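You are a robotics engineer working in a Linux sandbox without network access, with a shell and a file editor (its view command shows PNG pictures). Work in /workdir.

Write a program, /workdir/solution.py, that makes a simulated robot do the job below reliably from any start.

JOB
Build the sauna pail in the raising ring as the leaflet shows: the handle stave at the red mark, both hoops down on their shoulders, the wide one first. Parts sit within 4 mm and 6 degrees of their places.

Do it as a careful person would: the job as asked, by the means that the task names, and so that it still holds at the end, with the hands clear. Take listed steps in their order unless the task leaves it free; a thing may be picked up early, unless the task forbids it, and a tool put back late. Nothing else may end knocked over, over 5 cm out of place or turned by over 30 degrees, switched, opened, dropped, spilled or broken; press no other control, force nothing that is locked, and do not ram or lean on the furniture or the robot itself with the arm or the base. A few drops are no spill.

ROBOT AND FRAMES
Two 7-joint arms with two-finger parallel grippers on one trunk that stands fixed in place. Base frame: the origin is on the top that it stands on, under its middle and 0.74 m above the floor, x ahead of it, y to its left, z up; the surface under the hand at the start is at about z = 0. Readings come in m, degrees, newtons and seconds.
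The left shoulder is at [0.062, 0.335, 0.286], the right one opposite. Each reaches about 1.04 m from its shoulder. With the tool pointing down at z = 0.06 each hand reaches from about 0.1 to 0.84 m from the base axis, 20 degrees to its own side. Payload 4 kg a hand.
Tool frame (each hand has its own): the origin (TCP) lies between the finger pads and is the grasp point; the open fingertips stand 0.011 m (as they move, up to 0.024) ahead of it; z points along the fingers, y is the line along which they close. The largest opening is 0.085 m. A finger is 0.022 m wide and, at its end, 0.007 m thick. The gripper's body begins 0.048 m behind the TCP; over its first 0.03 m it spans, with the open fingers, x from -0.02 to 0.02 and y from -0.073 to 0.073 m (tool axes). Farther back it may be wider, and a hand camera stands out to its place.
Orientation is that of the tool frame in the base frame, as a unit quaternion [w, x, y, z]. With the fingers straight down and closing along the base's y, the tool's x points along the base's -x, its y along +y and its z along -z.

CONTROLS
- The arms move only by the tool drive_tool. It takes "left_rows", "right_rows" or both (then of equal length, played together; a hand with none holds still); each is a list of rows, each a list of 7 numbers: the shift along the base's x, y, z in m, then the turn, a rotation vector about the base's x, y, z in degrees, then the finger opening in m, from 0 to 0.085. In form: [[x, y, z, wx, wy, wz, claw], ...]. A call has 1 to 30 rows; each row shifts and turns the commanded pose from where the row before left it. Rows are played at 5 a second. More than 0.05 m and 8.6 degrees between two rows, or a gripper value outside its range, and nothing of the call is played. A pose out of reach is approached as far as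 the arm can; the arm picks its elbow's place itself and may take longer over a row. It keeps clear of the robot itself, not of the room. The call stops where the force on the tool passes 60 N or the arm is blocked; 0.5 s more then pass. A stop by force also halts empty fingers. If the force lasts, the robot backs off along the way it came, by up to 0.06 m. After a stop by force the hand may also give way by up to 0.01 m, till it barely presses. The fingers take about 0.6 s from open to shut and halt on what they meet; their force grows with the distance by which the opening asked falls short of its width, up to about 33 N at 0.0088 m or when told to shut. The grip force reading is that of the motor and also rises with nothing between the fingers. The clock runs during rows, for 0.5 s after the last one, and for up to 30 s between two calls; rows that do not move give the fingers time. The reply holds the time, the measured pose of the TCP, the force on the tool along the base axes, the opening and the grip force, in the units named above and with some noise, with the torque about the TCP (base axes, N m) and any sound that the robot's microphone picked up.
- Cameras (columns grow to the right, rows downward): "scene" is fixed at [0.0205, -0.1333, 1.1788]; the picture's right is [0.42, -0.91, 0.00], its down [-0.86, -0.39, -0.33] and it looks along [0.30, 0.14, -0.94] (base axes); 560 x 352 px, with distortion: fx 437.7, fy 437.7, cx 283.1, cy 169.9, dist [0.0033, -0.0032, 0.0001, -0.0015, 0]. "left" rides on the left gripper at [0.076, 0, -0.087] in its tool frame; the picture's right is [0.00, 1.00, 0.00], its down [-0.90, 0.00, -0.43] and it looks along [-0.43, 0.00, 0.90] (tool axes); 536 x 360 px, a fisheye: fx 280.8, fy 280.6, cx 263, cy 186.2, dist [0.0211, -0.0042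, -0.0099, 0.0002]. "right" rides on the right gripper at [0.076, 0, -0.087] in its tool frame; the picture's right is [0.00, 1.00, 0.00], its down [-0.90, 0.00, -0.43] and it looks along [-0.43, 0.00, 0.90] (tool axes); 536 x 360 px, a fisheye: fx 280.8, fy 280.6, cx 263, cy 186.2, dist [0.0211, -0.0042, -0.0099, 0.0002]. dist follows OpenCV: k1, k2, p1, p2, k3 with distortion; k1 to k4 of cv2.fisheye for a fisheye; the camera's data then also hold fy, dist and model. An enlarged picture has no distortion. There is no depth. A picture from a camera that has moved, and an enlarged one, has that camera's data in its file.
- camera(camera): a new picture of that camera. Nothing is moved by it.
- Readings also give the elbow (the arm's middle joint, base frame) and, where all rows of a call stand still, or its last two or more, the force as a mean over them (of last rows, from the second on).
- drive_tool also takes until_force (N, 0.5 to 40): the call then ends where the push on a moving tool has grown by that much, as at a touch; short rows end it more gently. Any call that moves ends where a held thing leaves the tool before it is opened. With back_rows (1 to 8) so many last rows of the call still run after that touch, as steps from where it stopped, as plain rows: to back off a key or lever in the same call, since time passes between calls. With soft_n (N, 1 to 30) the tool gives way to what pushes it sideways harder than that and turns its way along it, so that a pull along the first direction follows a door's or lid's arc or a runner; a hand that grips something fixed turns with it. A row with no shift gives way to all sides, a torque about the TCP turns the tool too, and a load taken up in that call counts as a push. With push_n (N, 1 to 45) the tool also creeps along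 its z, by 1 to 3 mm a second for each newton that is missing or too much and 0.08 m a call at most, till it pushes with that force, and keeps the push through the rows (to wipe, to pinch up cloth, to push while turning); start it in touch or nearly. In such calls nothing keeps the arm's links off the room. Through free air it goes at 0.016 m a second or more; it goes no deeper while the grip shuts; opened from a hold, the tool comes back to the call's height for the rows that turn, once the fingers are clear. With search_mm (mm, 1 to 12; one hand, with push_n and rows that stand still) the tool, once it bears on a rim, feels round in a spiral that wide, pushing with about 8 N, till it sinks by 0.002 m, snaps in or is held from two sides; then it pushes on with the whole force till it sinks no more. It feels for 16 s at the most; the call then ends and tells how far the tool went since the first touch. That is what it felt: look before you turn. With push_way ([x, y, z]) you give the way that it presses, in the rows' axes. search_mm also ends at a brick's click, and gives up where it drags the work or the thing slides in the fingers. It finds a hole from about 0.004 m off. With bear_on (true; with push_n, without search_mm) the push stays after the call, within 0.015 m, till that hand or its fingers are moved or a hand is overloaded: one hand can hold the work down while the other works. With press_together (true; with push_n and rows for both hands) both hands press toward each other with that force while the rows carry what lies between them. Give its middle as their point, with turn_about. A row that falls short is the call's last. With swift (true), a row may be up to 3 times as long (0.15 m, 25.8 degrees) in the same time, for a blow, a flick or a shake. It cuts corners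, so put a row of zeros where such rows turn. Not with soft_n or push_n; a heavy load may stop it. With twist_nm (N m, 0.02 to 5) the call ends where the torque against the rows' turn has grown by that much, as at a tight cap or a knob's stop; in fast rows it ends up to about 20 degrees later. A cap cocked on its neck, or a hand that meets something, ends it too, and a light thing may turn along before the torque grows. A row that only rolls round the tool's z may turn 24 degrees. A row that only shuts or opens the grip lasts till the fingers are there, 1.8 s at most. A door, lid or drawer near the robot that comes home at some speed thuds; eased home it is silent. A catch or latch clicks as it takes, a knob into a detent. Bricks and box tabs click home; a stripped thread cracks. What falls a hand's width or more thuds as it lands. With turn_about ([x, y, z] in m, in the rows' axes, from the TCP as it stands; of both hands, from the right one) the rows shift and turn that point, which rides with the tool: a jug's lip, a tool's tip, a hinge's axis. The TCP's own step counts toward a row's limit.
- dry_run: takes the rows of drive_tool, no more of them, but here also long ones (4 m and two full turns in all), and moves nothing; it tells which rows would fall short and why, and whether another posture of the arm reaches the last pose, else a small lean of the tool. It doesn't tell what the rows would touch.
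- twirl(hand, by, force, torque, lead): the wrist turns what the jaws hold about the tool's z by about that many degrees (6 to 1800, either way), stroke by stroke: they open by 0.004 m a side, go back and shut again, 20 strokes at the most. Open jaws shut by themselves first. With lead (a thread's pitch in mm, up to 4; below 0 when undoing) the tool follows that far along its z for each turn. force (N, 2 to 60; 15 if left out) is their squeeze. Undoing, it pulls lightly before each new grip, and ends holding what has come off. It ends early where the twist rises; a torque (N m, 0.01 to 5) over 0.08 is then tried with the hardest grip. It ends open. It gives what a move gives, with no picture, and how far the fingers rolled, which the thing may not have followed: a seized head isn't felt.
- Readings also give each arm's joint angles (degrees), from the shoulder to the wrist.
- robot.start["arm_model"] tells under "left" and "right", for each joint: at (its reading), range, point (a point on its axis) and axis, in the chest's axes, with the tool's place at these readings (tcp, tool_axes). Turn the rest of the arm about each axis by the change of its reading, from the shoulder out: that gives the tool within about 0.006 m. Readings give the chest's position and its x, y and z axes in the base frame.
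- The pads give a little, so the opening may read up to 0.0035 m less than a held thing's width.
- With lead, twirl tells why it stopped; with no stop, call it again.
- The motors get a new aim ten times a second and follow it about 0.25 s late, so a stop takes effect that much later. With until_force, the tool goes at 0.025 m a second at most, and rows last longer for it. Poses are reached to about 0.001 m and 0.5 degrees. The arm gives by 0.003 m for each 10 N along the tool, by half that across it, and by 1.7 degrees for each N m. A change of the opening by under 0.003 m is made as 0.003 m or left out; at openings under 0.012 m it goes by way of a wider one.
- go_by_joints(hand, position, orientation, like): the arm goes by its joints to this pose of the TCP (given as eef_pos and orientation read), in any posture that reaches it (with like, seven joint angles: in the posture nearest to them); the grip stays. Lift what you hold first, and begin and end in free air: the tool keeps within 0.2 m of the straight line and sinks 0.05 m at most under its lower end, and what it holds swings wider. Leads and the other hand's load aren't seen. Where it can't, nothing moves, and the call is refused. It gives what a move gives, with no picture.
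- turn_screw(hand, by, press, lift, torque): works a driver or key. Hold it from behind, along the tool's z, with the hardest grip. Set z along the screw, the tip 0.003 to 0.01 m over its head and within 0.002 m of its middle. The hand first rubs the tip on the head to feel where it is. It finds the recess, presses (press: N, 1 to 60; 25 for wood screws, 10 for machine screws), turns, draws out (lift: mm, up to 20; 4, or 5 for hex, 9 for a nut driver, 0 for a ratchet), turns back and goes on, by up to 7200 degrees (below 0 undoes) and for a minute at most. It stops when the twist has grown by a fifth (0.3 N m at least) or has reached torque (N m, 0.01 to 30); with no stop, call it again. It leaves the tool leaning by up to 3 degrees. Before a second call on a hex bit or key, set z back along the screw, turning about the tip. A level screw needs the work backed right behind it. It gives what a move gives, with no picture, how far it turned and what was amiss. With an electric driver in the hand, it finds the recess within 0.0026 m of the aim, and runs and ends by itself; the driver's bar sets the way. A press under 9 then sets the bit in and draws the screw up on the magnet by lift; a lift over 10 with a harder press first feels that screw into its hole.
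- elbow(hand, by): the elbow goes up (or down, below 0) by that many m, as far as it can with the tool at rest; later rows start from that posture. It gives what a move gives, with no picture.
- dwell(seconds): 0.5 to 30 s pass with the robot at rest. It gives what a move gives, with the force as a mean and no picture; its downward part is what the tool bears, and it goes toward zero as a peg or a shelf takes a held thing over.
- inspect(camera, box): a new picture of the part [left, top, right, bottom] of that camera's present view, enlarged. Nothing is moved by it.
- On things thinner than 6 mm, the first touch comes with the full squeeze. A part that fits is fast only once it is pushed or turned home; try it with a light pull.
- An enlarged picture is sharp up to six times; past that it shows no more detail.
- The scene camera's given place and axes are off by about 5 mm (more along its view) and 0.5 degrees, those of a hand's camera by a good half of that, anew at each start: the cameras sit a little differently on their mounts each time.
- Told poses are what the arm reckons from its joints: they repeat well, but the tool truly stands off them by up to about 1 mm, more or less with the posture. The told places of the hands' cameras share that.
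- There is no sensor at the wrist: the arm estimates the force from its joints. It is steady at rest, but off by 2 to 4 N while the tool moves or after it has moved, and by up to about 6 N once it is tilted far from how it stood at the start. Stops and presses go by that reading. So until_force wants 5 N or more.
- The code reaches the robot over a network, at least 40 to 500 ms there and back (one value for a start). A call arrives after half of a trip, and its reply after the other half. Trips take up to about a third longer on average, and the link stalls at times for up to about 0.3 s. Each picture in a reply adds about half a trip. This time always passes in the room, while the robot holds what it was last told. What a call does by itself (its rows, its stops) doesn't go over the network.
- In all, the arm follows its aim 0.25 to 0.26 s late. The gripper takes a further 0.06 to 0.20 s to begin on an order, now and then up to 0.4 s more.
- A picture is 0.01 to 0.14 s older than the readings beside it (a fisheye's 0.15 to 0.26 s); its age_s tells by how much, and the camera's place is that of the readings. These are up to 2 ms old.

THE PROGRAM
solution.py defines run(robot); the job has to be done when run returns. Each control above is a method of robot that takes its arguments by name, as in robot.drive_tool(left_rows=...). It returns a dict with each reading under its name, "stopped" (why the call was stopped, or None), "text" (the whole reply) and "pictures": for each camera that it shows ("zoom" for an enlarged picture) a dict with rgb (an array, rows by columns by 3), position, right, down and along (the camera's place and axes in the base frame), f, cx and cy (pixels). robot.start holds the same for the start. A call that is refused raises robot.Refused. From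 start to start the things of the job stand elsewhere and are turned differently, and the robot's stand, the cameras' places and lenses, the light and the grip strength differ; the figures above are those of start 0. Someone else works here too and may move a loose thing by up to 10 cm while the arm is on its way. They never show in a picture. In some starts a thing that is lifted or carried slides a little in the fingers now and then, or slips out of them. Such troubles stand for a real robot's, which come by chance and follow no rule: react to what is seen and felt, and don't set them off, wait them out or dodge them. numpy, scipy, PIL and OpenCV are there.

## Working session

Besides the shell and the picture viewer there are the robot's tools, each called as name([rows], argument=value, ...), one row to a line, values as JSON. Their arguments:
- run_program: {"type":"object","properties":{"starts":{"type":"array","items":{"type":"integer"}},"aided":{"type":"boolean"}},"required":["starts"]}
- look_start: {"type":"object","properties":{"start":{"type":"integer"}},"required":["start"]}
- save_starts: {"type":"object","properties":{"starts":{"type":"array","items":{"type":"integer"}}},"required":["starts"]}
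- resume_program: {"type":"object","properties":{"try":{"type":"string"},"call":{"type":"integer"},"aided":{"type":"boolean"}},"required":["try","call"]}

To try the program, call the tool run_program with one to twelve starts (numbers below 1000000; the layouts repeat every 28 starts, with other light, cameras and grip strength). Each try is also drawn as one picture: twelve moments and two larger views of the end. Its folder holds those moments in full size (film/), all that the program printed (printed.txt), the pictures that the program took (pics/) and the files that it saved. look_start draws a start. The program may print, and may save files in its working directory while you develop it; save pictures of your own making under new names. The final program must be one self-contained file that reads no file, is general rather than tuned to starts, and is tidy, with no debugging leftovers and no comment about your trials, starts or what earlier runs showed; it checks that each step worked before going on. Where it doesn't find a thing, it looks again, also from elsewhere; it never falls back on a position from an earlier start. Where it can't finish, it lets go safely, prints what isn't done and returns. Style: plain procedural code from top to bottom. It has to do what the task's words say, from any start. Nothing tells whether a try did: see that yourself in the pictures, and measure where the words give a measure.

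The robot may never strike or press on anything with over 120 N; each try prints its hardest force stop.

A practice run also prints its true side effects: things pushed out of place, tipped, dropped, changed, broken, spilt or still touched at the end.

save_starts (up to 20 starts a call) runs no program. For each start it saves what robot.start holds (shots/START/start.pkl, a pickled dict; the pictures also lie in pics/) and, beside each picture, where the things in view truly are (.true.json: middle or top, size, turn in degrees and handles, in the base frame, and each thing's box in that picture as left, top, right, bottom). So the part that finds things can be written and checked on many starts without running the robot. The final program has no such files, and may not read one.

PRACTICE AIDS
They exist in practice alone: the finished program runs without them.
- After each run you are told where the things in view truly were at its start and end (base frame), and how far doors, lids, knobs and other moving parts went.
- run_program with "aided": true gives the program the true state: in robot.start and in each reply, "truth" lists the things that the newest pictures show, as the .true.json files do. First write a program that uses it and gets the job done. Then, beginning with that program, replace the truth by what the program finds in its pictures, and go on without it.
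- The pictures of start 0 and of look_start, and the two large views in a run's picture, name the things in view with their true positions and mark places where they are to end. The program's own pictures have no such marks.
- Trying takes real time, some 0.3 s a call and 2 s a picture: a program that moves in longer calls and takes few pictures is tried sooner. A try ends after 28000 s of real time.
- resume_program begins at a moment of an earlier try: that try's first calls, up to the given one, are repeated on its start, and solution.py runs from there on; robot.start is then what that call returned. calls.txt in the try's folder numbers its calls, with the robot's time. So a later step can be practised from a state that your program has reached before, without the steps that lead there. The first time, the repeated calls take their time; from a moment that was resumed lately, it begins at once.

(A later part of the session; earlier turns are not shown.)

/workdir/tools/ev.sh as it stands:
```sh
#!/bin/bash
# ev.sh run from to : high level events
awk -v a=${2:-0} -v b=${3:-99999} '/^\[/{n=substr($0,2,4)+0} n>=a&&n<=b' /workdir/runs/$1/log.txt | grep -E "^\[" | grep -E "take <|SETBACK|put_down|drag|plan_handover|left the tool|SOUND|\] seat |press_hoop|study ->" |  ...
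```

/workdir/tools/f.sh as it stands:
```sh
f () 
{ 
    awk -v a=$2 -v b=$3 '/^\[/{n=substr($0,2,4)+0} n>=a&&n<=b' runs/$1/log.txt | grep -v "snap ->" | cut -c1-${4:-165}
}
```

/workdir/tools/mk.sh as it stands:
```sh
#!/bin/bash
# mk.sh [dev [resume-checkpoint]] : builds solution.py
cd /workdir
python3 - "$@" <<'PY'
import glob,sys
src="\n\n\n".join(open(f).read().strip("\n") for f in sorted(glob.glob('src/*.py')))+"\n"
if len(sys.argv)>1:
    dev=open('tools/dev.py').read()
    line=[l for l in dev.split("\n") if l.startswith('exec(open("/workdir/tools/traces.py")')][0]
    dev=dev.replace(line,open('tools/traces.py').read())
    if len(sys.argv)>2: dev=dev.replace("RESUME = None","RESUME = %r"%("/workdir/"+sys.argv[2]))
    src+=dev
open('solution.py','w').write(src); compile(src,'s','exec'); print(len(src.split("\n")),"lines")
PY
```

resume_program(try="019_start78", call=447)

```text
start 78: the program ran to its end; ended at 1850 s after 94 calls; force stops 0; side effects: none; picture: runs/021_start78/film.png
truly, at the start (base frame, m): handle stave middle [0.271, 0.45, 0.005], turned -132.0 degrees; pail stave middle [0.285, 0.346, 0.066], turned 90.0 degrees; pail stave middle [0.285, 0.297, 0.066], turned 90.0 degrees; pail stave middle [0.325, 0.278, 0.029], turned 3.0 degrees; pail stave middle [0.285, 0.208, 0.066], turned 90.0 degrees; pail stave middle [0.396, 0.137, 0.007], turned 168.0 degrees; pail stave middle [0.098, -0.151, 0.007], turned 41.0 degrees; pail stave middle [0.285, -0.251, 0.066], turned -90.0 degrees; pail stave middle [0.233, -0.199, 0.058], turned 133.0 degrees; pail stave middle [0.262, -0.385, 0.032], turned 171.0 degrees; pail stave middle [0.22, -0.488, 0.007], turned -128.0 degrees; wide hoop middle [0.486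, 0.342, 0.011], turned 107.0 degrees; narrow hoop middle [0.412, -0.302, 0.007], turned 86.0 degrees; leaflet middle [0.594, 0.007, 0.133], turned -89.0 degrees
truly, at the end (base frame, m): handle stave middle [0.336, -0.009, 0.106], turned 0.0 degrees; pail stave middle [0.206, 0.009, 0.07], turned 164.0 degrees; pail stave middle [0.261, 0.055, 0.07], turned 98.0 degrees; pail stave middle [0.26, -0.076, 0.07], turned -98.0 degrees; pail stave middle [0.226, 0.041, 0.07], turned 131.0 degrees; pail stave middle [0.206, -0.028, 0.07], turned -163.0 degrees; pail stave middle [0.327, -0.045, 0.07], turned -33.0 degrees; pail stave middle [0.298, 0.051, 0.07], turned 66.0 degrees; pail stave middle [0.326, 0.027, 0.07], turned 33.0 degrees; pail stave middle [0.226, -0.06, 0.07], turned -131.0 degrees; pail stave middle [0.298, -0.071, 0.07], turned -66.0 degrees; wide hoop middle [0.27, -0.009, 0.053], turned 131.0 degrees; narrow hoop middle [0.27, -0.009, 0.103], turned -92.0 degrees
seated 11 hoops 2 setbacks 0 clock 1849.8 calls 558
```

```bash
cd /workdir && . tools/f.sh; f 021_start78 464 560 175 | grep -vE "claw 0.026|check_grip (left|right)" | cut -c1-190
```

```text
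[ 464 1420.3] CHECKPOINT seated 11 hoops 0
[ 464 1420.3] find_on_pail ns 0.0420
[ 470 1475.4] find_on_pail -> z 0.0520 tilt 1 [] (0.7s)
[ 470 1475.4] press_hoop <part [ 0.271 -0.01   0.052] z1.00> 0.0018
[ 473 1484.2]   drive r [0. 0. 0.] [0. 0. 0.] claw 0.0  F [-1.8, 0.1, -0.3] w 0.0 
[ 474 1485.7]   drive r [  -0.     0.1 -140.1] [-0.1 -0.2 -0. ] claw 0.0 {'until_force': 15} F [-1.4, 0.5, -0.3] w 0.0 
[ 475 1492.2]   drive r [  0.7   1.3 -30. ] [0. 0. 0.] claw 0.0 {'until_force': 12} F [-1.9, 0.7, 0.2] w 0.0 stopped in row 7 (right hand): the force on the tool changed by as
[ 476 1494.4]   drive r [ -0.4  -0.4 149.7] [-0.2  0.1 -0. ] claw 0.0 {'until_force': 25} F [-1.9, 1.3, -1.4] w 0.0 
[ 476 1501.1] press_hoop <part [ 0.271 -0.01   0.052] z1.00> 0.0030
[ 478 1502.8]   drive r [0. 0. 0.] [0. 0. 0.] claw 0.0  F [-0.8, 0.5, -1.3] w 0.0 
[ 479 1504.0]   drive r [  -0.4    0.1 -139.6] [-0.1  0.1 -0. ] claw 0.0 {'until_force': 15} F [-1.0, 0.9, 0.3] w 0.0 
[ 480 1510.3]   drive r [  0.3   1.5 -30. ] [0. 0. 0.] claw 0.0 {'until_force': 12} F [-1.2, 0.3, 0.5] w 0.0 stopped in row 7 (right hand): the force on the tool changed by as
[ 481 1512.4]   drive r [ -0.2  -0.8 149.8] [-0.   0.1 -0. ] claw 0.0 {'until_force': 25} F [-1.0, 1.3, -0.4] w 0.0 
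[ 481 1519.1] find_on_pail <part [ 0.271 -0.01   0.052] z1.00> 0.0420
[ 488 1569.3] find_on_pail -> z 0.0516 tilt 0 [] (0.7s)
[ 488 1569.3] CHECKPOINT seated 11 hoops 1
[ 488 1569.3] take_hoop <part [ 0.413 -0.302  0.008] z1.00>
[ 492 1580.6]   take <part [ 0.412 -0.302  0.006] z1.00> <plan right open 0.026 cost -0.6 > [pic,pic]
[ 498 1593.6]     drive r [0. 0. 0.] [0. 0. 0.] claw 0.0  F [0.2, -0.2, 1.8] w 0.004 
[ 499 1595.2]     drive r [  0.    0.  147.3] [0. 0. 0.] claw 0.0 {'until_force': 25} F [-1.3, 0.1, -1.7] w 0.004 
[ 500 1601.9]     drive r [ 0.   0.  34.4] [0. 0. 0.] claw 0.0 {'until_force': 25} F [-1.6, 1.6, -2.0] w 0.004 
[ 504 1610.5]   check_grip -> 3.0 mm 1.9 deg  (0.1s)
[ 504 1610.5] slip_over right
[ 511 1632.1]   check_grip -> 0.3 mm 1.2 deg  (0.1s)
[ 511 1632.1]   side -105.0
[ 512 1632.1]   drive r [ 0.4  0.3 -0.6] [0.4 0.2 0.1] claw 0.0 {'until_force': 7} F [-0.5, 1.8, -2.6] w 0.004 
[ 513 1634.5]   drive r [  -0.2   -0.2 -104.8] [-0.3  0.3 -0. ] claw 0.0 {'until_force': 7} F [-1.1, 0.5, -1.8] w 0.004 
[ 514 1639.5]   drive r [-12.7   0.2 -19.4] [ 0.  -0.3 -0. ] claw 0.0 {'until_force': 7} F [0.2, 0.9, -1.1] w 0.004 
[ 515 1641.2]   drive r [  1.7   7.6 -20. ] [ 0.  -0.3  0. ] claw 0.0 {'until_force': 7} F [-1.3, 0.2, -1.1] w 0.004 
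[ 516 1642.9]   drive r [-1.1 -4.1 -2.8] [ 0.1  0.1 -0. ] claw 0.0 {'until_force': 7} F [-1.6, 1.6, -1.9] w 0.004 
[ 517 1644.1]   drive r [-0.3 -1.1 -8.6] [ 2.9 -0.6  0.1] claw 0.0 {'until_force': 7} F [-0.7, 0.2, 0.7] w 0.004 stopped in row 3 (right hand): the force on the tool changed b
[ 518 1645.5]   drive r [  0.    0.  145.2] [0. 0. 0.] claw 0.0 {'until_force': 15} F [-1.3, 1.2, -2.6] w 0.004 
[ 519 1652.2]   drive r [0.  0.  4.8] [0. 0. 0.] claw 0.0 {'until_force': 15} F [-0.7, 0.7, -2.0] w 0.004 
[ 524 1676.1]   check_grip -> 1.5 mm 0.7 deg  (0.1s)
[ 524 1676.1]   side 105.0
[ 525 1676.1]   drive r [0.1 0.3 1.8] [ 0.4 -0.2 -0.3] claw 0.0 {'until_force': 7} F [-0.6, 1.0, -1.3] w 0.004 
[ 526 1678.5]   drive r [   0.1    0.1 -105.2] [0.1 0.3 0.3] claw 0.0 {'until_force': 7} F [-1.0, 1.0, -2.4] w 0.004 
[ 527 1683.6]   drive r [-13.4   0.2 -18.6] [ 0.1  0.1 -0.2] claw 0.0 {'until_force': 7} F [-0.5, 1.2, -1.7] w 0.004 
[ 528 1685.3]   drive r [  0.6  -0.5 -20.5] [ 0.1  0.1 -0.3] claw 0.0 {'until_force': 7} F [-1.4, 0.6, -2.1] w 0.004 
[ 529 1687.1]   drive r [-1.   3.8 -3. ] [ 0.1 -0.2 -0.1] claw 0.0 {'until_force': 7} F [-0.8, 0.9, -2.4] w 0.004 
[ 530 1688.2]   drive r [ -0.7   2.  -10.4] [-2.9 -1.   0.5] claw 0.0 {'until_force': 7} F [-1.0, -0.5, -2.2] w 0.004 
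[ 531 1689.5]   drive r [0. 0. 0.] [0. 0. 0.] claw 0.016  F [-1.4, 1.3, -0.9] w 0.016 
[ 532 1690.8]   drive r [ 0.3 -1.3 40. ] [0. 0. 0.] claw 0.016 {'until_force': 20} F [-0.9, 0.3, -1.1] w 0.016 
[ 532 1693.4] find_on_pail <part [ 0.412 -0.302  0.007] z1.00> 0.0960
[ 539 1742.1] find_on_pail -> z 0.1019 tilt 0 [] (0.5s)
[ 539 1742.1] press_hoop <part [ 0.27  -0.009  0.102] z1.00> 0.0018
[ 541 1746.6]   drive r [0. 0. 0.] [0. 0. 0.] claw 0.0  F [-1.2, 1.3, -0.3] w 0.0 
[ 542 1747.9]   drive r [  -0.1   -0.2 -140.2] [0.1 0.  0. ] claw 0.0 {'until_force': 15} F [-0.1, 1.0, -0.1] w 0.0 
[ 543 1754.4]   drive r [  1.4  -0.6 -30. ] [0. 0. 0.] claw 0.0 {'until_force': 12} F [-0.9, 1.0, 0.6] w 0.0 stopped in row 7 (right hand): the force on the tool changed by as
[ 544 1756.5]   drive r [ -0.4   0.6 148.9] [-0.2 -0.2 -0. ] claw 0.0 {'until_force': 25} F [-1.1, 0.8, -1.1] w 0.0 
[ 544 1763.2] press_hoop <part [ 0.27  -0.009  0.102] z1.00> 0.0030
[ 546 1764.3]   drive r [0. 0. 0.] [0. 0. 0.] claw 0.0  F [-1.2, 1.3, -1.0] w 0.0 
[ 547 1765.4]   drive r [   0.2    0.4 -140. ] [0.  0.  0.1] claw 0.0 {'until_force': 15} F [-0.6, 1.2, -1.0] w 0.0 
[ 548 1771.9]   drive r [  1.4  -0.6 -30. ] [0. 0. 0.] claw 0.0 {'until_force': 12} F [0.2, 1.2, 0.2] w 0.0 stopped in row 7 (right hand): the force on the tool changed by as 
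[ 549 1773.9]   drive r [ -1.    0.2 148.6] [0.1 0.1 0.1] claw 0.0 {'until_force': 25} F [0.1, 0.8, -0.9] w 0.0 
[ 549 1780.7] find_on_pail <part [ 0.27  -0.009  0.102] z1.00> 0.0960
[ 555 1833.1] find_on_pail -> z 0.1017 tilt 0 [] (0.5s)
[ 555 1833.1] free_hands
```

```bash
cd /workdir && cp tools/traces_plain.py tools/traces.py && tools/mk.sh dev && rm -rf tmp/src_022 && cp -r src tmp/src_022 && df -h . | tail -1 && du -sh runs
```

```text
2329 lines
/dev/vda        252G   12G   70G  15% /
9.7G	runs
```

run_program(starts=[79,80,168,169,170,171,172,173,174,175,176,177])

```text
start 79: the program ran to its end; ended at 1701 s after 579 calls; force stops 0; side effects: none; picture: runs/022_start79/film.png
truly, at the start (base frame, m): handle stave middle [0.471, 0.415, 0.005], turned 175.0 degrees; pail stave middle [0.223, 0.369, 0.019], turned 93.0 degrees; pail stave middle [0.226, 0.289, 0.007], turned -122.0 degrees; pail stave middle [0.267, 0.26, 0.013], turned 3.0 degrees; pail stave middle [0.261, 0.13, 0.007], turned -154.0 degrees; pail stave middle [0.491, -0.035, 0.006], turned 133.0 degrees; pail stave middle [0.431, -0.189, 0.007], turned -36.0 degrees; pail stave middle [0.447, -0.32, 0.006], turned 144.0 degrees; pail stave middle [0.425, -0.372, 0.007], turned 99.0 degrees; pail stave middle [0.335, -0.393, 0.066], turned -90.0 degrees; pail stave middle [0.404, -0.436, 0.011], turned 8.0 degrees; wide hoop middle [0.48, 0.24, 0.011], turned -90.0 degrees; narrow hoop middle [0.547, -0.429, 0.007], turned -126.0 degrees; leaflet middle [0.639, -0.073, 0.133], turned -91.0 degrees
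truly, at the end (base frame, m): handle stave middle [0.386, -0.06, 0.106], turned 0.0 degrees; pail stave middle [0.256, -0.041, 0.07], turned 164.0 degrees; pail stave middle [0.376, -0.097, 0.07], turned -33.0 degrees; pail stave middle [0.276, -0.111, 0.07], turned -131.0 degrees; pail stave middle [0.276, -0.009, 0.07], turned 131.0 degrees; pail stave middle [0.31, 0.006, 0.07], turned 98.0 degrees; pail stave middle [0.348, 0.001, 0.07], turned 66.0 degrees; pail stave middle [0.255, -0.078, 0.07], turned -164.0 degrees; pail stave middle [0.348, -0.121, 0.07], turned -65.0 degrees; pail stave middle [0.377, -0.024, 0.07], turned 33.0 degrees; pail stave middle [0.31, -0.126, 0.07], turned -98.0 degrees; wide hoop middle [0.32, -0.061, 0.053], turned -77.0 degrees; narrow hoop middle [0.32, -0.061, 0.103], turned -43.0 degrees
The pail is built.
seated 11 hoops 2 setbacks 0 clock 1700.6 calls 579

start 80: the program ran to its end; ended at 1608 s after 548 calls; force stops 0; side effects: none; picture: runs/022_start80/film.png
truly, at the start (base frame, m): handle stave middle [0.308, 0.431, 0.005], turned 11.0 degrees; pail stave middle [0.335, 0.296, 0.066], turned 90.0 degrees; pail stave middle [0.221, 0.351, 0.006], turned -141.0 degrees; pail stave middle [0.335, 0.204, 0.066], turned 90.0 degrees; pail stave middle [0.152, 0.143, 0.007], turned -102.0 degrees; pail stave middle [0.438, 0.109, 0.007], turned 152.0 degrees; pail stave middle [0.428, -0.169, 0.007], turned -158.0 degrees; pail stave middle [0.17, -0.201, 0.006], turned -4.0 degrees; pail stave middle [0.279, -0.316, 0.058], turned 101.0 degrees; pail stave middle [0.176, -0.32, 0.006], turned 18.0 degrees; pail stave middle [0.335, -0.439, 0.066], turned -90.0 degrees; wide hoop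 middle [0.464, 0.271, 0.011], turned -88.0 degrees; narrow hoop middle [0.482, -0.38, 0.007], turned -106.0 degrees; leaflet middle [0.649, -0.06, 0.133], turned -90.0 degrees
truly, at the end (base frame, m): handle stave middle [0.386, -0.059, 0.106], turned 0.0 degrees; pail stave middle [0.276, -0.009, 0.07], turned 130.0 degrees; pail stave middle [0.275, -0.11, 0.07], turned -132.0 degrees; pail stave middle [0.31, 0.007, 0.07], turned 98.0 degrees; pail stave middle [0.376, -0.098, 0.07], turned -33.0 degrees; pail stave middle [0.346, -0.122, 0.07], turned -67.0 degrees; pail stave middle [0.376, -0.023, 0.07], turned 33.0 degrees; pail stave middle [0.309, -0.126, 0.07], turned -99.0 degrees; pail stave middle [0.348, 0.001, 0.07], turned 66.0 degrees; pail stave middle [0.255, -0.078, 0.07], turned -164.0 degrees; pail stave middle [0.255, -0.041, 0.07], turned 164.0 degrees; wide hoop middle [0.319, -0.06, 0.053], turned -91.0 degrees; narrow hoop middle [0.319, -0.06, 0.103], turned -35.0 degrees
Setback: the left arm was stopped: stopped (left hand): the held thing left the tool; the commanded pose is now the measured one
The pail is built.
seated 11 hoops 2 setbacks 0 clock 1607.6 calls 548

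start 168: the program ran to its end; ended at 1639 s after 544 calls; force stops 0; side effects: none; picture: runs/022_start168/film.png
truly, at the start (base frame, m): handle stave middle [0.209, 0.355, 0.005], turned 124.0 degrees; pail stave middle [0.335, 0.296, 0.066], turned 90.0 degrees; pail stave middle [0.335, 0.25, 0.066], turned 90.0 degrees; pail stave middle [0.335, 0.204, 0.066], turned 90.0 degrees; pail stave middle [0.453, 0.126, 0.007], turned 80.0 degrees; pail stave middle [0.42, 0.076, 0.007], turned -11.0 degrees; pail stave middle [0.43, -0.219, 0.007], turned 34.0 degrees; pail stave middle [0.335, -0.301, 0.066], turned -90.0 degrees; pail stave middle [0.423, -0.349, 0.007], turned -12.0 degrees; pail stave middle [0.427, -0.383, 0.019], turned -143.0 degrees; pail stave middle [0.38, -0.502, 0.007], turned -66.0 degrees; wide hoop middle [0.516, 0.27, 0.011], turned 8.0 degrees; narrow hoop middle [0.563, -0.423, 0.007], turned 91.0 degrees; leaflet middle [0.649, -0.06, 0.133], turned -90.0 degrees
truly, at the end (base frame, m): handle stave middle [0.386, -0.06, 0.106], turned 0.0 degrees; pail stave middle [0.256, -0.041, 0.07], turned 164.0 degrees; pail stave middle [0.276, -0.01, 0.07], turned 131.0 degrees; pail stave middle [0.311, 0.006, 0.07], turned 98.0 degrees; pail stave middle [0.377, -0.096, 0.07], turned -33.0 degrees; pail stave middle [0.377, -0.024, 0.07], turned 33.0 degrees; pail stave middle [0.256, -0.08, 0.07], turned -164.0 degrees; pail stave middle [0.348, 0.001, 0.07], turned 65.0 degrees; pail stave middle [0.348, -0.121, 0.07], turned -65.0 degrees; pail stave middle [0.276, -0.111, 0.07], turned -130.0 degrees; pail stave middle [0.311, -0.126, 0.07], turned -98.0 degrees; wide hoop middle [0.32,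 -0.059, 0.053], turned 34.0 degrees; narrow hoop middle [0.321, -0.061, 0.103], turned -164.0 degrees
Setback: the left hand did not lift its part
The pail is built.
seated 11 hoops 2 setbacks 0 clock 1638.6 calls 544

start 169: the program ran to its end; ended at 2086 s after 766 calls; force stops 0; side effects: none; picture: runs/022_start169/film.png
truly, at the start (base frame, m): handle stave middle [0.318, 0.658, 0.005], turned 15.0 degrees; pail stave middle [0.235, 0.546, 0.066], turned 90.0 degrees; pail stave middle [0.235, 0.5, 0.066], turned 90.0 degrees; pail stave middle [0.235, 0.454, 0.066], turned 90.0 degrees; pail stave middle [0.192, 0.406, 0.028], turned 177.0 degrees; pail stave middle [0.375, 0.218, 0.006], turned 96.0 degrees; pail stave middle [0.245, 0.054, 0.007], turned -23.0 degrees; pail stave middle [0.323, 0.036, 0.007], turned 175.0 degrees; pail stave middle [0.324, -0.046, 0.007], turned -163.0 degrees; pail stave middle [0.235, -0.143, 0.066], turned -90.0 degrees; pail stave middle [0.235, -0.189, 0.066], turned -90.0 degrees; wide hoop middle [0.388, 0.508, 0.011], turned 93.0 degrees; narrow hoop middle [0.441, -0.144, 0.007], turned 162.0 degrees; leaflet middle [0.525, 0.194, 0.133], turned -86.0 degrees
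truly, at the end (base frame, m): handle stave middle [0.286, 0.189, 0.106], turned 0.0 degrees; pail stave middle [0.176, 0.24, 0.07], turned 131.0 degrees; pail stave middle [0.156, 0.172, 0.07], turned -163.0 degrees; pail stave middle [0.156, 0.209, 0.07], turned 164.0 degrees; pail stave middle [0.276, 0.153, 0.07], turned -33.0 degrees; pail stave middle [0.276, 0.226, 0.07], turned 33.0 degrees; pail stave middle [0.21, 0.124, 0.07], turned -98.0 degrees; pail stave middle [0.176, 0.14, 0.07], turned -131.0 degrees; pail stave middle [0.248, 0.129, 0.07], turned -66.0 degrees; pail stave middle [0.248, 0.251, 0.07], turned 65.0 degrees; pail stave middle [0.21, 0.256, 0.07], turned 98.0 degrees; wide hoop middle [0.221, 0.191, 0.053], turned 0.0 degrees; narrow hoop middle [0.22, 0.191, 0.103], turned -18.0 degrees; gable middle [0.315, -0.675, 0.028], turned -90.0 degrees
Setback: the stave cannot go in as it is held
The pail is built.
seated 11 hoops 2 setbacks 0 clock 2086.2 calls 766

start 170: the program ran to its end; ended at 1692 s after 558 calls; force stops 0; side effects: none; picture: runs/022_start170/film.png
truly, at the start (base frame, m): handle stave middle [0.37, 0.655, 0.005], turned 60.0 degrees; pail stave middle [0.379, 0.552, 0.027], turned 0.0 degrees; pail stave middle [0.335, 0.45, 0.066], turned 90.0 degrees; pail stave middle [0.25, 0.412, 0.007], turned 17.0 degrees; pail stave middle [0.272, 0.325, 0.007], turned 123.0 degrees; pail stave middle [0.335, 0.312, 0.066], turned 90.0 degrees; pail stave middle [0.266, -0.004, 0.007], turned 142.0 degrees; pail stave middle [0.171, 0.008, 0.006], turned -110.0 degrees; pail stave middle [0.263, -0.065, 0.013], turned -90.0 degrees; pail stave middle [0.241, -0.266, 0.007], turned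 72.0 degrees; pail stave middle [0.141, -0.198, 0.007], turned 0.0 degrees; wide hoop middle [0.525, 0.475, 0.011], turned 101.0 degrees; narrow hoop middle [0.515, -0.229, 0.007], turned -165.0 degrees; leaflet middle [0.602, 0.128, 0.133], turned -88.0 degrees
truly, at the end (base frame, m): handle stave middle [0.386, 0.139, 0.106], turned 0.0 degrees; pail stave middle [0.31, 0.074, 0.07], turned -99.0 degrees; pail stave middle [0.348, 0.201, 0.07], turned 66.0 degrees; pail stave middle [0.376, 0.104, 0.07], turned -33.0 degrees; pail stave middle [0.31, 0.206, 0.07], turned 98.0 degrees; pail stave middle [0.376, 0.176, 0.07], turned 33.0 degrees; pail stave middle [0.255, 0.121, 0.07], turned -163.0 degrees; pail stave middle [0.276, 0.191, 0.07], turned 131.0 degrees; pail stave middle [0.256, 0.159, 0.07], turned 163.0 degrees; pail stave middle [0.347, 0.079, 0.07], turned -65.0 degrees; pail stave middle [0.276, 0.09, 0.07], turned -131.0 degrees; wide hoop middle [0.32, 0.141, 0.053], turned 166.0 degrees; narrow hoop middle [0.319, 0.138, 0.103], turned -113.0 degrees
The pail is built.
seated 11 hoops 2 setbacks 0 clock 1692.0 calls 558

start 171: the program ran to its end; ended at 1942 s after 586 calls; force stops 0; side effects: none; picture: runs/022_start171/film.png
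truly, at the start (base frame, m): handle stave middle [0.471, 0.385, 0.007], turned 171.0 degrees; pail stave middle [0.412, 0.258, 0.006], turned 89.0 degrees; pail stave middle [0.266, 0.229, 0.007], turned -34.0 degrees; pail stave middle [0.335, 0.204, 0.066], turned 90.0 degrees; pail stave middle [0.451, 0.132, 0.007], turned -75.0 degrees; pail stave middle [0.318, 0.072, 0.007], turned 132.0 degrees; pail stave middle [0.232, -0.235, 0.007], turned -177.0 degrees; pail stave middle [0.335, -0.301, 0.066], turned -90.0 degrees; pail stave middle [0.335, -0.347, 0.066], turned -90.0 degrees; pail stave middle [0.335, -0.393, 0.066], turned -90.0 degrees; pail stave middle [0.151, -0.343, 0.007], turned 42.0 degrees; wide hoop middle [0.549, 0.255, 0.011], turned -174.0 degrees; narrow hoop middle [0.498, -0.383, 0.007], turned 166.0 degrees; leaflet middle [0.649, -0.06, 0.133], turned -90.0 degrees
truly, at the end (base frame, m): handle stave middle [0.386, -0.06, 0.106], turned 0.0 degrees; pail stave middle [0.276, -0.111, 0.07], turned -131.0 degrees; pail stave middle [0.376, -0.097, 0.07], turned -33.0 degrees; pail stave middle [0.311, 0.007, 0.07], turned 98.0 degrees; pail stave middle [0.31, -0.126, 0.07], turned -98.0 degrees; pail stave middle [0.377, -0.023, 0.07], turned 33.0 degrees; pail stave middle [0.255, -0.079, 0.07], turned -164.0 degrees; pail stave middle [0.255, -0.041, 0.07], turned 164.0 degrees; pail stave middle [0.348, 0.001, 0.07], turned 65.0 degrees; pail stave middle [0.276, -0.008, 0.07], turned 130.0 degrees; pail stave middle [0.347, -0.121, 0.07], turned -66.0 degrees; wide hoop middle [0.32, -0.06, 0.053], turned 107.0 degrees; narrow hoop middle [0.319, -0.06, 0.103], turned -108.0 degrees
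Setback: a stave is not where it was seen
Setback: the right hand did not lift its part
The pail is built.
seated 11 hoops 2 setbacks 0 clock 1941.9 calls 586

start 172: the program ran to its end; ended at 1717 s after 561 calls; force stops 0; side effects: none; picture: runs/022_start172/film.png
truly, at the start (base frame, m): handle stave middle [0.317, 0.587, 0.005], turned 40.0 degrees; pail stave middle [0.272, 0.482, 0.007], turned 58.0 degrees; pail stave middle [0.352, 0.425, 0.042], turned 0.0 degrees; pail stave middle [0.252, 0.378, 0.007], turned 78.0 degrees; pail stave middle [0.335, 0.358, 0.066], turned 90.0 degrees; pail stave middle [0.301, 0.281, 0.017], turned -103.0 degrees; pail stave middle [0.225, -0.02, 0.007], turned 179.0 degrees; pail stave middle [0.335, -0.101, 0.066], turned -90.0 degrees; pail stave middle [0.335, -0.147, 0.066], turned -90.0 degrees; pail stave middle [0.128, -0.179, 0.007], turned 77.0 degrees; pail stave middle [0.342, -0.313, 0.007], turned -81.0 degrees; wide hoop middle [0.481, 0.44, 0.011], turned -90.0 degrees; narrow hoop middle [0.53, -0.24, 0.007], turned -115.0 degrees; leaflet middle [0.602, 0.126, 0.133], turned -82.0 degrees
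truly, at the end (base frame, m): handle stave middle [0.386, 0.139, 0.106], turned 0.0 degrees; pail stave middle [0.376, 0.103, 0.07], turned -33.0 degrees; pail stave middle [0.255, 0.122, 0.07], turned -163.0 degrees; pail stave middle [0.276, 0.09, 0.07], turned -131.0 degrees; pail stave middle [0.311, 0.207, 0.07], turned 98.0 degrees; pail stave middle [0.377, 0.177, 0.07], turned 33.0 degrees; pail stave middle [0.255, 0.159, 0.07], turned 164.0 degrees; pail stave middle [0.276, 0.191, 0.07], turned 131.0 degrees; pail stave middle [0.348, 0.201, 0.07], turned 65.0 degrees; pail stave middle [0.347, 0.079, 0.07], turned -66.0 degrees; pail stave middle [0.31, 0.074, 0.07], turned -98.0 degrees; wide hoop middle [0.32, 0.14, 0.053], turned -155.0 degrees; narrow hoop middle [0.32, 0.141, 0.103], turned -73.0 degrees
The pail is built.
seated 11 hoops 2 setbacks 0 clock 1716.8 calls 561

start 173: the program ran to its end; ended at 1915 s after 606 calls; force stops 0; side effects: none; picture: runs/022_start173/film.png
truly, at the start (base frame, m): handle stave middle [0.299, 0.393, 0.005], turned -156.0 degrees; pail stave middle [0.085, 0.176, 0.006], turned 4.0 degrees; pail stave middle [0.356, 0.144, 0.006], turned -79.0 degrees; pail stave middle [0.223, 0.168, 0.023], turned -179.0 degrees; pail stave middle [0.191, 0.081, 0.007], turned 66.0 degrees; pail stave middle [0.246, -0.007, 0.034], turned 98.0 degrees; pail stave middle [0.408, -0.233, 0.007], turned 107.0 degrees; pail stave middle [0.263, -0.296, 0.032], turned -147.0 degrees; pail stave middle [0.285, -0.397, 0.066], turned -90.0 degrees; pail stave middle [0.228, -0.435, 0.007], turned -136.0 degrees; pail stave middle [0.378, -0.556, 0.007], turned 49.0 degrees; wide hoop middle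 [0.451, 0.22, 0.011], turned -113.0 degrees; narrow hoop middle [0.438, -0.418, 0.007], turned -96.0 degrees; leaflet middle [0.599, -0.11, 0.133], turned -90.0 degrees
truly, at the end (base frame, m): handle stave middle [0.336, -0.109, 0.106], turned 0.0 degrees; pail stave middle [0.205, -0.09, 0.07], turned 163.0 degrees; pail stave middle [0.205, -0.127, 0.07], turned -165.0 degrees; pail stave middle [0.225, -0.16, 0.07], turned -131.0 degrees; pail stave middle [0.298, -0.171, 0.07], turned -66.0 degrees; pail stave middle [0.327, -0.073, 0.07], turned 33.0 degrees; pail stave middle [0.261, -0.045, 0.07], turned 98.0 degrees; pail stave middle [0.226, -0.059, 0.07], turned 130.0 degrees; pail stave middle [0.299, -0.048, 0.07], turned 66.0 degrees; pail stave middle [0.327, -0.145, 0.07], turned -33.0 degrees; pail stave middle [0.26, -0.176, 0.07], turned -98.0 degrees; wide hoop middle [0.27, -0.109, 0.053], turned -119.0 degrees; narrow hoop middle [0.27, -0.109, 0.103], turned 100.0 degrees
The pail is built.
seated 11 hoops 2 setbacks 0 clock 1914.5 calls 606

start 174: the program ran to its end; ended at 1611 s after 516 calls; force stops 0; side effects: none; picture: runs/022_start174/film.png
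truly, at the start (base frame, m): handle stave middle [0.428, 0.215, 0.005], turned 54.0 degrees; pail stave middle [0.123, 0.176, 0.007], turned -149.0 degrees; pail stave middle [0.335, 0.15, 0.066], turned 90.0 degrees; pail stave middle [0.335, 0.104, 0.066], turned 90.0 degrees; pail stave middle [0.294, 0.03, 0.029], turned -2.0 degrees; pail stave middle [0.469, 0.046, 0.007], turned 65.0 degrees; pail stave middle [0.335, -0.313, 0.007], turned 144.0 degrees; pail stave middle [0.255, -0.347, 0.015], turned -141.0 degrees; pail stave middle [0.335, -0.447, 0.066], turned -90.0 degrees; pail stave middle [0.256, -0.524, 0.007], turned 34.0 degrees; pail stave middle [0.177, -0.566, 0.006], turned -38.0 degrees; wide hoop middle [0.535, 0.154, 0.011], turned -94.0 degrees; narrow hoop middle [0.517, -0.492, 0.007], turned -6.0 degrees; leaflet middle [0.639, -0.165, 0.133], turned -89.0 degrees
truly, at the end (base frame, m): handle stave middle [0.386, -0.161, 0.106], turned 0.0 degrees; pail stave middle [0.377, -0.197, 0.07], turned -33.0 degrees; pail stave middle [0.348, -0.099, 0.07], turned 65.0 degrees; pail stave middle [0.311, -0.094, 0.07], turned 98.0 degrees; pail stave middle [0.277, -0.108, 0.07], turned 131.0 degrees; pail stave middle [0.31, -0.226, 0.07], turned -98.0 degrees; pail stave middle [0.255, -0.179, 0.07], turned -164.0 degrees; pail stave middle [0.256, -0.141, 0.07], turned 163.0 degrees; pail stave middle [0.377, -0.124, 0.07], turned 32.0 degrees; pail stave middle [0.348, -0.221, 0.07], turned -66.0 degrees; pail stave middle [0.276, -0.21, 0.07], turned -131.0 degrees; wide hoop middle [0.321, -0.16, 0.053], turned -167.0 degrees; narrow hoop middle [0.32, -0.159, 0.103], turned -46.0 degrees
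The pail is built.
seated 11 hoops 2 setbacks 0 clock 1611.4 calls 516

start 175: the program ran to its end; ended at 2072 s after 613 calls; force stops 0; side effects: none; picture: runs/022_start175/film.png
truly, at the start (base frame, m): handle stave middle [0.322, 0.412, 0.005], turned 120.0 degrees; pail stave middle [0.311, 0.354, 0.032], turned 179.0 degrees; pail stave middle [0.262, 0.273, 0.007], turned 111.0 degrees; pail stave middle [0.335, 0.204, 0.066], turned 90.0 degrees; pail stave middle [0.272, 0.164, 0.007], turned -143.0 degrees; pail stave middle [0.469, 0.01, 0.007], turned -136.0 degrees; pail stave middle [0.421, -0.218, 0.007], turned -140.0 degrees; pail stave middle [0.335, -0.301, 0.066], turned -90.0 degrees; pail stave middle [0.335, -0.347, 0.066], turned -90.0 degrees; pail stave middle [0.265, -0.382, 0.007], turned -62.0 degrees; pail stave middle [0.239, -0.515, 0.007], turned 148.0 degrees; wide hoop middle [0.548, 0.313, 0.011], turned 127.0 degrees; narrow hoop middle [0.518, -0.392, 0.007], turned -75.0 degrees; leaflet middle [0.642, -0.057, 0.133], turned -91.0 degrees
truly, at the end (base frame, m): handle stave middle [0.386, -0.06, 0.106], turned 0.0 degrees; pail stave middle [0.276, -0.11, 0.07], turned -131.0 degrees; pail stave middle [0.376, -0.096, 0.07], turned -33.0 degrees; pail stave middle [0.276, -0.01, 0.07], turned 131.0 degrees; pail stave middle [0.347, -0.121, 0.07], turned -66.0 degrees; pail stave middle [0.377, -0.024, 0.07], turned 33.0 degrees; pail stave middle [0.256, -0.041, 0.07], turned 163.0 degrees; pail stave middle [0.31, 0.006, 0.07], turned 98.0 degrees; pail stave middle [0.348, 0.001, 0.07], turned 66.0 degrees; pail stave middle [0.31, -0.126, 0.07], turned -98.0 degrees; pail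 stave middle [0.256, -0.079, 0.07], turned -164.0 degrees; wide hoop middle [0.321, -0.061, 0.053], turned 55.0 degrees; narrow hoop middle [0.32, -0.059, 0.103], turned -2.0 degrees
Setback: the right arm was stopped: stopped (right hand): the held thing left the tool; the commanded pose is now the measured one
The pail is built.
seated 11 hoops 2 setbacks 0 clock 2071.5 calls 613

start 176: the program ran to its end; ended at 1854 s after 580 calls; force stops 0; side effects: none; picture: runs/022_start176/film.png
truly, at the start (base frame, m): handle stave middle [0.214, 0.379, 0.005], turned 75.0 degrees; pail stave middle [0.285, 0.346, 0.066], turned 90.0 degrees; pail stave middle [0.285, 0.3, 0.066], turned 90.0 degrees; pail stave middle [0.191, 0.245, 0.007], turned 88.0 degrees; pail stave middle [0.285, 0.208, 0.066], turned 90.0 degrees; pail stave middle [0.202, 0.185, 0.007], turned -165.0 degrees; pail stave middle [0.192, -0.147, 0.006], turned -52.0 degrees; pail stave middle [0.191, -0.262, 0.007], turned 157.0 degrees; pail stave middle [0.203, -0.269, 0.017], turned -67.0 degrees; pail stave middle [0.187, -0.382, 0.007], turned -14.0 degrees; pail stave middle [0.428, -0.464, 0.007], turned 172.0 degrees; wide hoop middle [0.448, 0.328, 0.011], turned -89.0 degrees; narrow hoop middle [0.404, -0.259, 0.007], turned -96.0 degrees; leaflet middle [0.599, -0.01, 0.133], turned -90.0 degrees
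truly, at the end (base frame, m): handle stave middle [0.336, -0.01, 0.106], turned 0.0 degrees; pail stave middle [0.226, 0.041, 0.07], turned 130.0 degrees; pail stave middle [0.26, 0.056, 0.07], turned 98.0 degrees; pail stave middle [0.225, -0.06, 0.07], turned -131.0 degrees; pail stave middle [0.297, 0.051, 0.07], turned 66.0 degrees; pail stave middle [0.205, 0.009, 0.07], turned 163.0 degrees; pail stave middle [0.327, 0.026, 0.07], turned 33.0 degrees; pail stave middle [0.298, -0.071, 0.07], turned -65.0 degrees; pail stave middle [0.205, -0.028, 0.07], turned -164.0 degrees; pail stave middle [0.26, -0.076, 0.069], turned -98.0 degrees; pail stave middle [0.326, -0.047, 0.07], turned -32.0 degrees; wide hoop middle [0.27, -0.009, 0.053], turned -99.0 degrees; narrow hoop middle [0.27, -0.011, 0.103], turned -154.0 degrees
Setback: the right hand did not lift its part
The pail is built.
seated 11 hoops 2 setbacks 0 clock 1854.0 calls 580

start 177: the program ran to its end; ended at 1841 s after 594 calls; force stops 0; side effects: none; picture: runs/022_start177/film.png
truly, at the start (base frame, m): handle stave middle [0.214, 0.315, 0.005], turned 112.0 degrees; pail stave middle [0.335, 0.296, 0.066], turned 90.0 degrees; pail stave middle [0.411, 0.327, 0.006], turned -107.0 degrees; pail stave middle [0.335, 0.204, 0.066], turned 90.0 degrees; pail stave middle [0.389, 0.182, 0.058], turned 143.0 degrees; pail stave middle [0.312, 0.069, 0.006], turned -3.0 degrees; pail stave middle [0.158, -0.133, 0.007], turned -93.0 degrees; pail stave middle [0.255, -0.281, 0.007], turned 62.0 degrees; pail stave middle [0.335, -0.347, 0.066], turned -90.0 degrees; pail stave middle [0.239, -0.367, 0.007], turned 17.0 degrees; pail stave middle [0.223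, -0.506, 0.007], turned -132.0 degrees; wide hoop middle [0.536, 0.3, 0.011], turned 17.0 degrees; narrow hoop middle [0.496, -0.355, 0.007], turned -92.0 degrees; leaflet middle [0.566, -0.044, 0.133], turned -87.0 degrees
truly, at the end (base frame, m): handle stave middle [0.386, -0.06, 0.106], turned 0.0 degrees; pail stave middle [0.276, -0.009, 0.07], turned 131.0 degrees; pail stave middle [0.276, -0.11, 0.07], turned -131.0 degrees; pail stave middle [0.31, 0.007, 0.07], turned 99.0 degrees; pail stave middle [0.255, -0.041, 0.07], turned 164.0 degrees; pail stave middle [0.377, -0.024, 0.07], turned 33.0 degrees; pail stave middle [0.256, -0.078, 0.07], turned -163.0 degrees; pail stave middle [0.376, -0.097, 0.07], turned -33.0 degrees; pail stave middle [0.348, 0.001, 0.07], turned 66.0 degrees; pail stave middle [0.31, -0.126, 0.07], turned -98.0 degrees; pail stave middle [0.347, -0.121, 0.07], turned -66.0 degrees; wide hoop middle [0.32, -0.06, 0.053], turned -7.0 degrees; narrow hoop middle [0.32, -0.06, 0.103], turned -17.0 degrees
Setback: the right hand did not lift its part
The pail is built.
seated 11 hoops 2 setbacks 0 clock 1841.2 calls 594
```

```bash
cd /workdir; tools/ev.sh 022_start169 | grep -v "study ->" | cut -c1-140 | head -90
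```

```text
[ 43 169.5] take <handle [0.352 0.649 0.007] z-0.02> <plan left open 0.056 cost -0.5 > 
[ 50 196.3] plan_handover -> True (0.4s)
[ 62 229.5] seat right
[ 97 319.3] take <stave [0.376 0.219 0.006] z-0.01> <plan left open 0.059 cost 0.3 > 
[ 105 350.6] plan_handover -> True (0.2s)
[ 115 372.9] seat right
[ 135 428.9] take <stave [ 0.235 -0.142 0.063] z1.00> <plan right open 0.026 cost 2.4 direct> 
[ 142 449.5] seat right
[ 162 499.9] take <stave [ 0.235 -0.188 0.065] z1.00> <plan right open 0.026 cost 2.8 direct> 
[ 169 518.1] seat right
[ 189 569.0] take <stave [0.234 0.547 0.065] z1.00> <plan left open 0.026 cost 1.9 direct> 
[ 196 588.6] seat left
[ 220 650.8] take <stave [0.234 0.501 0.065] z1.00> <plan left open 0.031 cost 0.5 > 
[ 227 676.8] plan_handover -> False (0.5s)
[ 227 676.8] put_down left
[ 260 814.4] take <stave [0.234 0.453 0.065] z1.00> <plan left open 0.031 cost 0.4 > 
[ 267 840.5] plan_handover -> True (0.5s)
[ 281 876.2] seat right
[ 303 939.9] take <stave [0.355 0.313 0.019] z-0.02> <plan right open 0.031 cost 2.5 > 
[ 310 967.0] plan_handover -> True (0.3s)
[ 326 1003.8] seat left
[ 347 1059.6] take <stave [0.324 0.036 0.007] z-0.02> <plan left open 0.053 cost 2.9 > 
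[ 354 1085.1] plan_handover -> True (0.5s)
[ 364 1114.7] seat right
[ 385 1168.5] take <stave [0.246 0.055 0.007] z-0.02> <plan left open 0.047 cost 3.7 > 
[ 392 1193.1] plan_handover -> True (0.4s)
[ 398 1206.0] plan_handover -> True (0.9s)
[ 410 1234.1] seat right
[ 421 1272.6] !!SETBACK in seat the stave cannot go in as it is held
[ 422 1279.8] put_down right
[ 521 1503.4] take <stave [0.328 0.123 0.006] z-0.01> <plan left open 0.053 cost 1.2 > 
[ 529 1532.3] plan_handover -> True (0.5s)
[ 540 1556.4] seat right
[ 560 1604.3] take <stave [ 0.325 -0.046 0.007] z-0.02> <plan right open 0.060 cost 1.0 > 
[ 567 1628.6] plan_handover -> True (0.4s)
[ 577 1652.4] seat left
[ 597 1714.9] take <stave [0.191 0.406 0.027] z0.35> <plan left open 0.052 cost 5.6 > 
[ 605 1743.4] plan_handover -> True (0.2s)
[ 618 1770.2] seat right
[ 683 1861.6] take <part [0.387 0.509 0.01 ] z1.00> <plan left open 0.026 cost -1.1 > 
[ 724 1962.6] take <part [ 0.44 -0.143 0.007] z1.00> <plan right open 0.026 cost 0.1 > 
```

```bash
cd /workdir && for r in 019_start75 019_start76 022_start171; do echo == $r; grep -n "SETBACK" runs/$r/log.txt | cut -c1-200; done
```

```text
== 019_start75
135:[ 121  420.2]   !!SETBACK in take the right hand met something on its way: stopped in row 5 (right hand): the force on the tool changed by as much as was asked; the commanded pose now lies on the 
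== 019_start76
166:[ 164  561.1]   !!SETBACK in take a part is no longer where it was measured
257:[ 243  848.2]   !!SETBACK in take a part is no longer where it was measured
== 022_start171
204:[ 199  647.3]   !!SETBACK in study a stave is not where it was seen
519:[ 521 1680.2]     !!SETBACK in take the right hand did not lift its part
```

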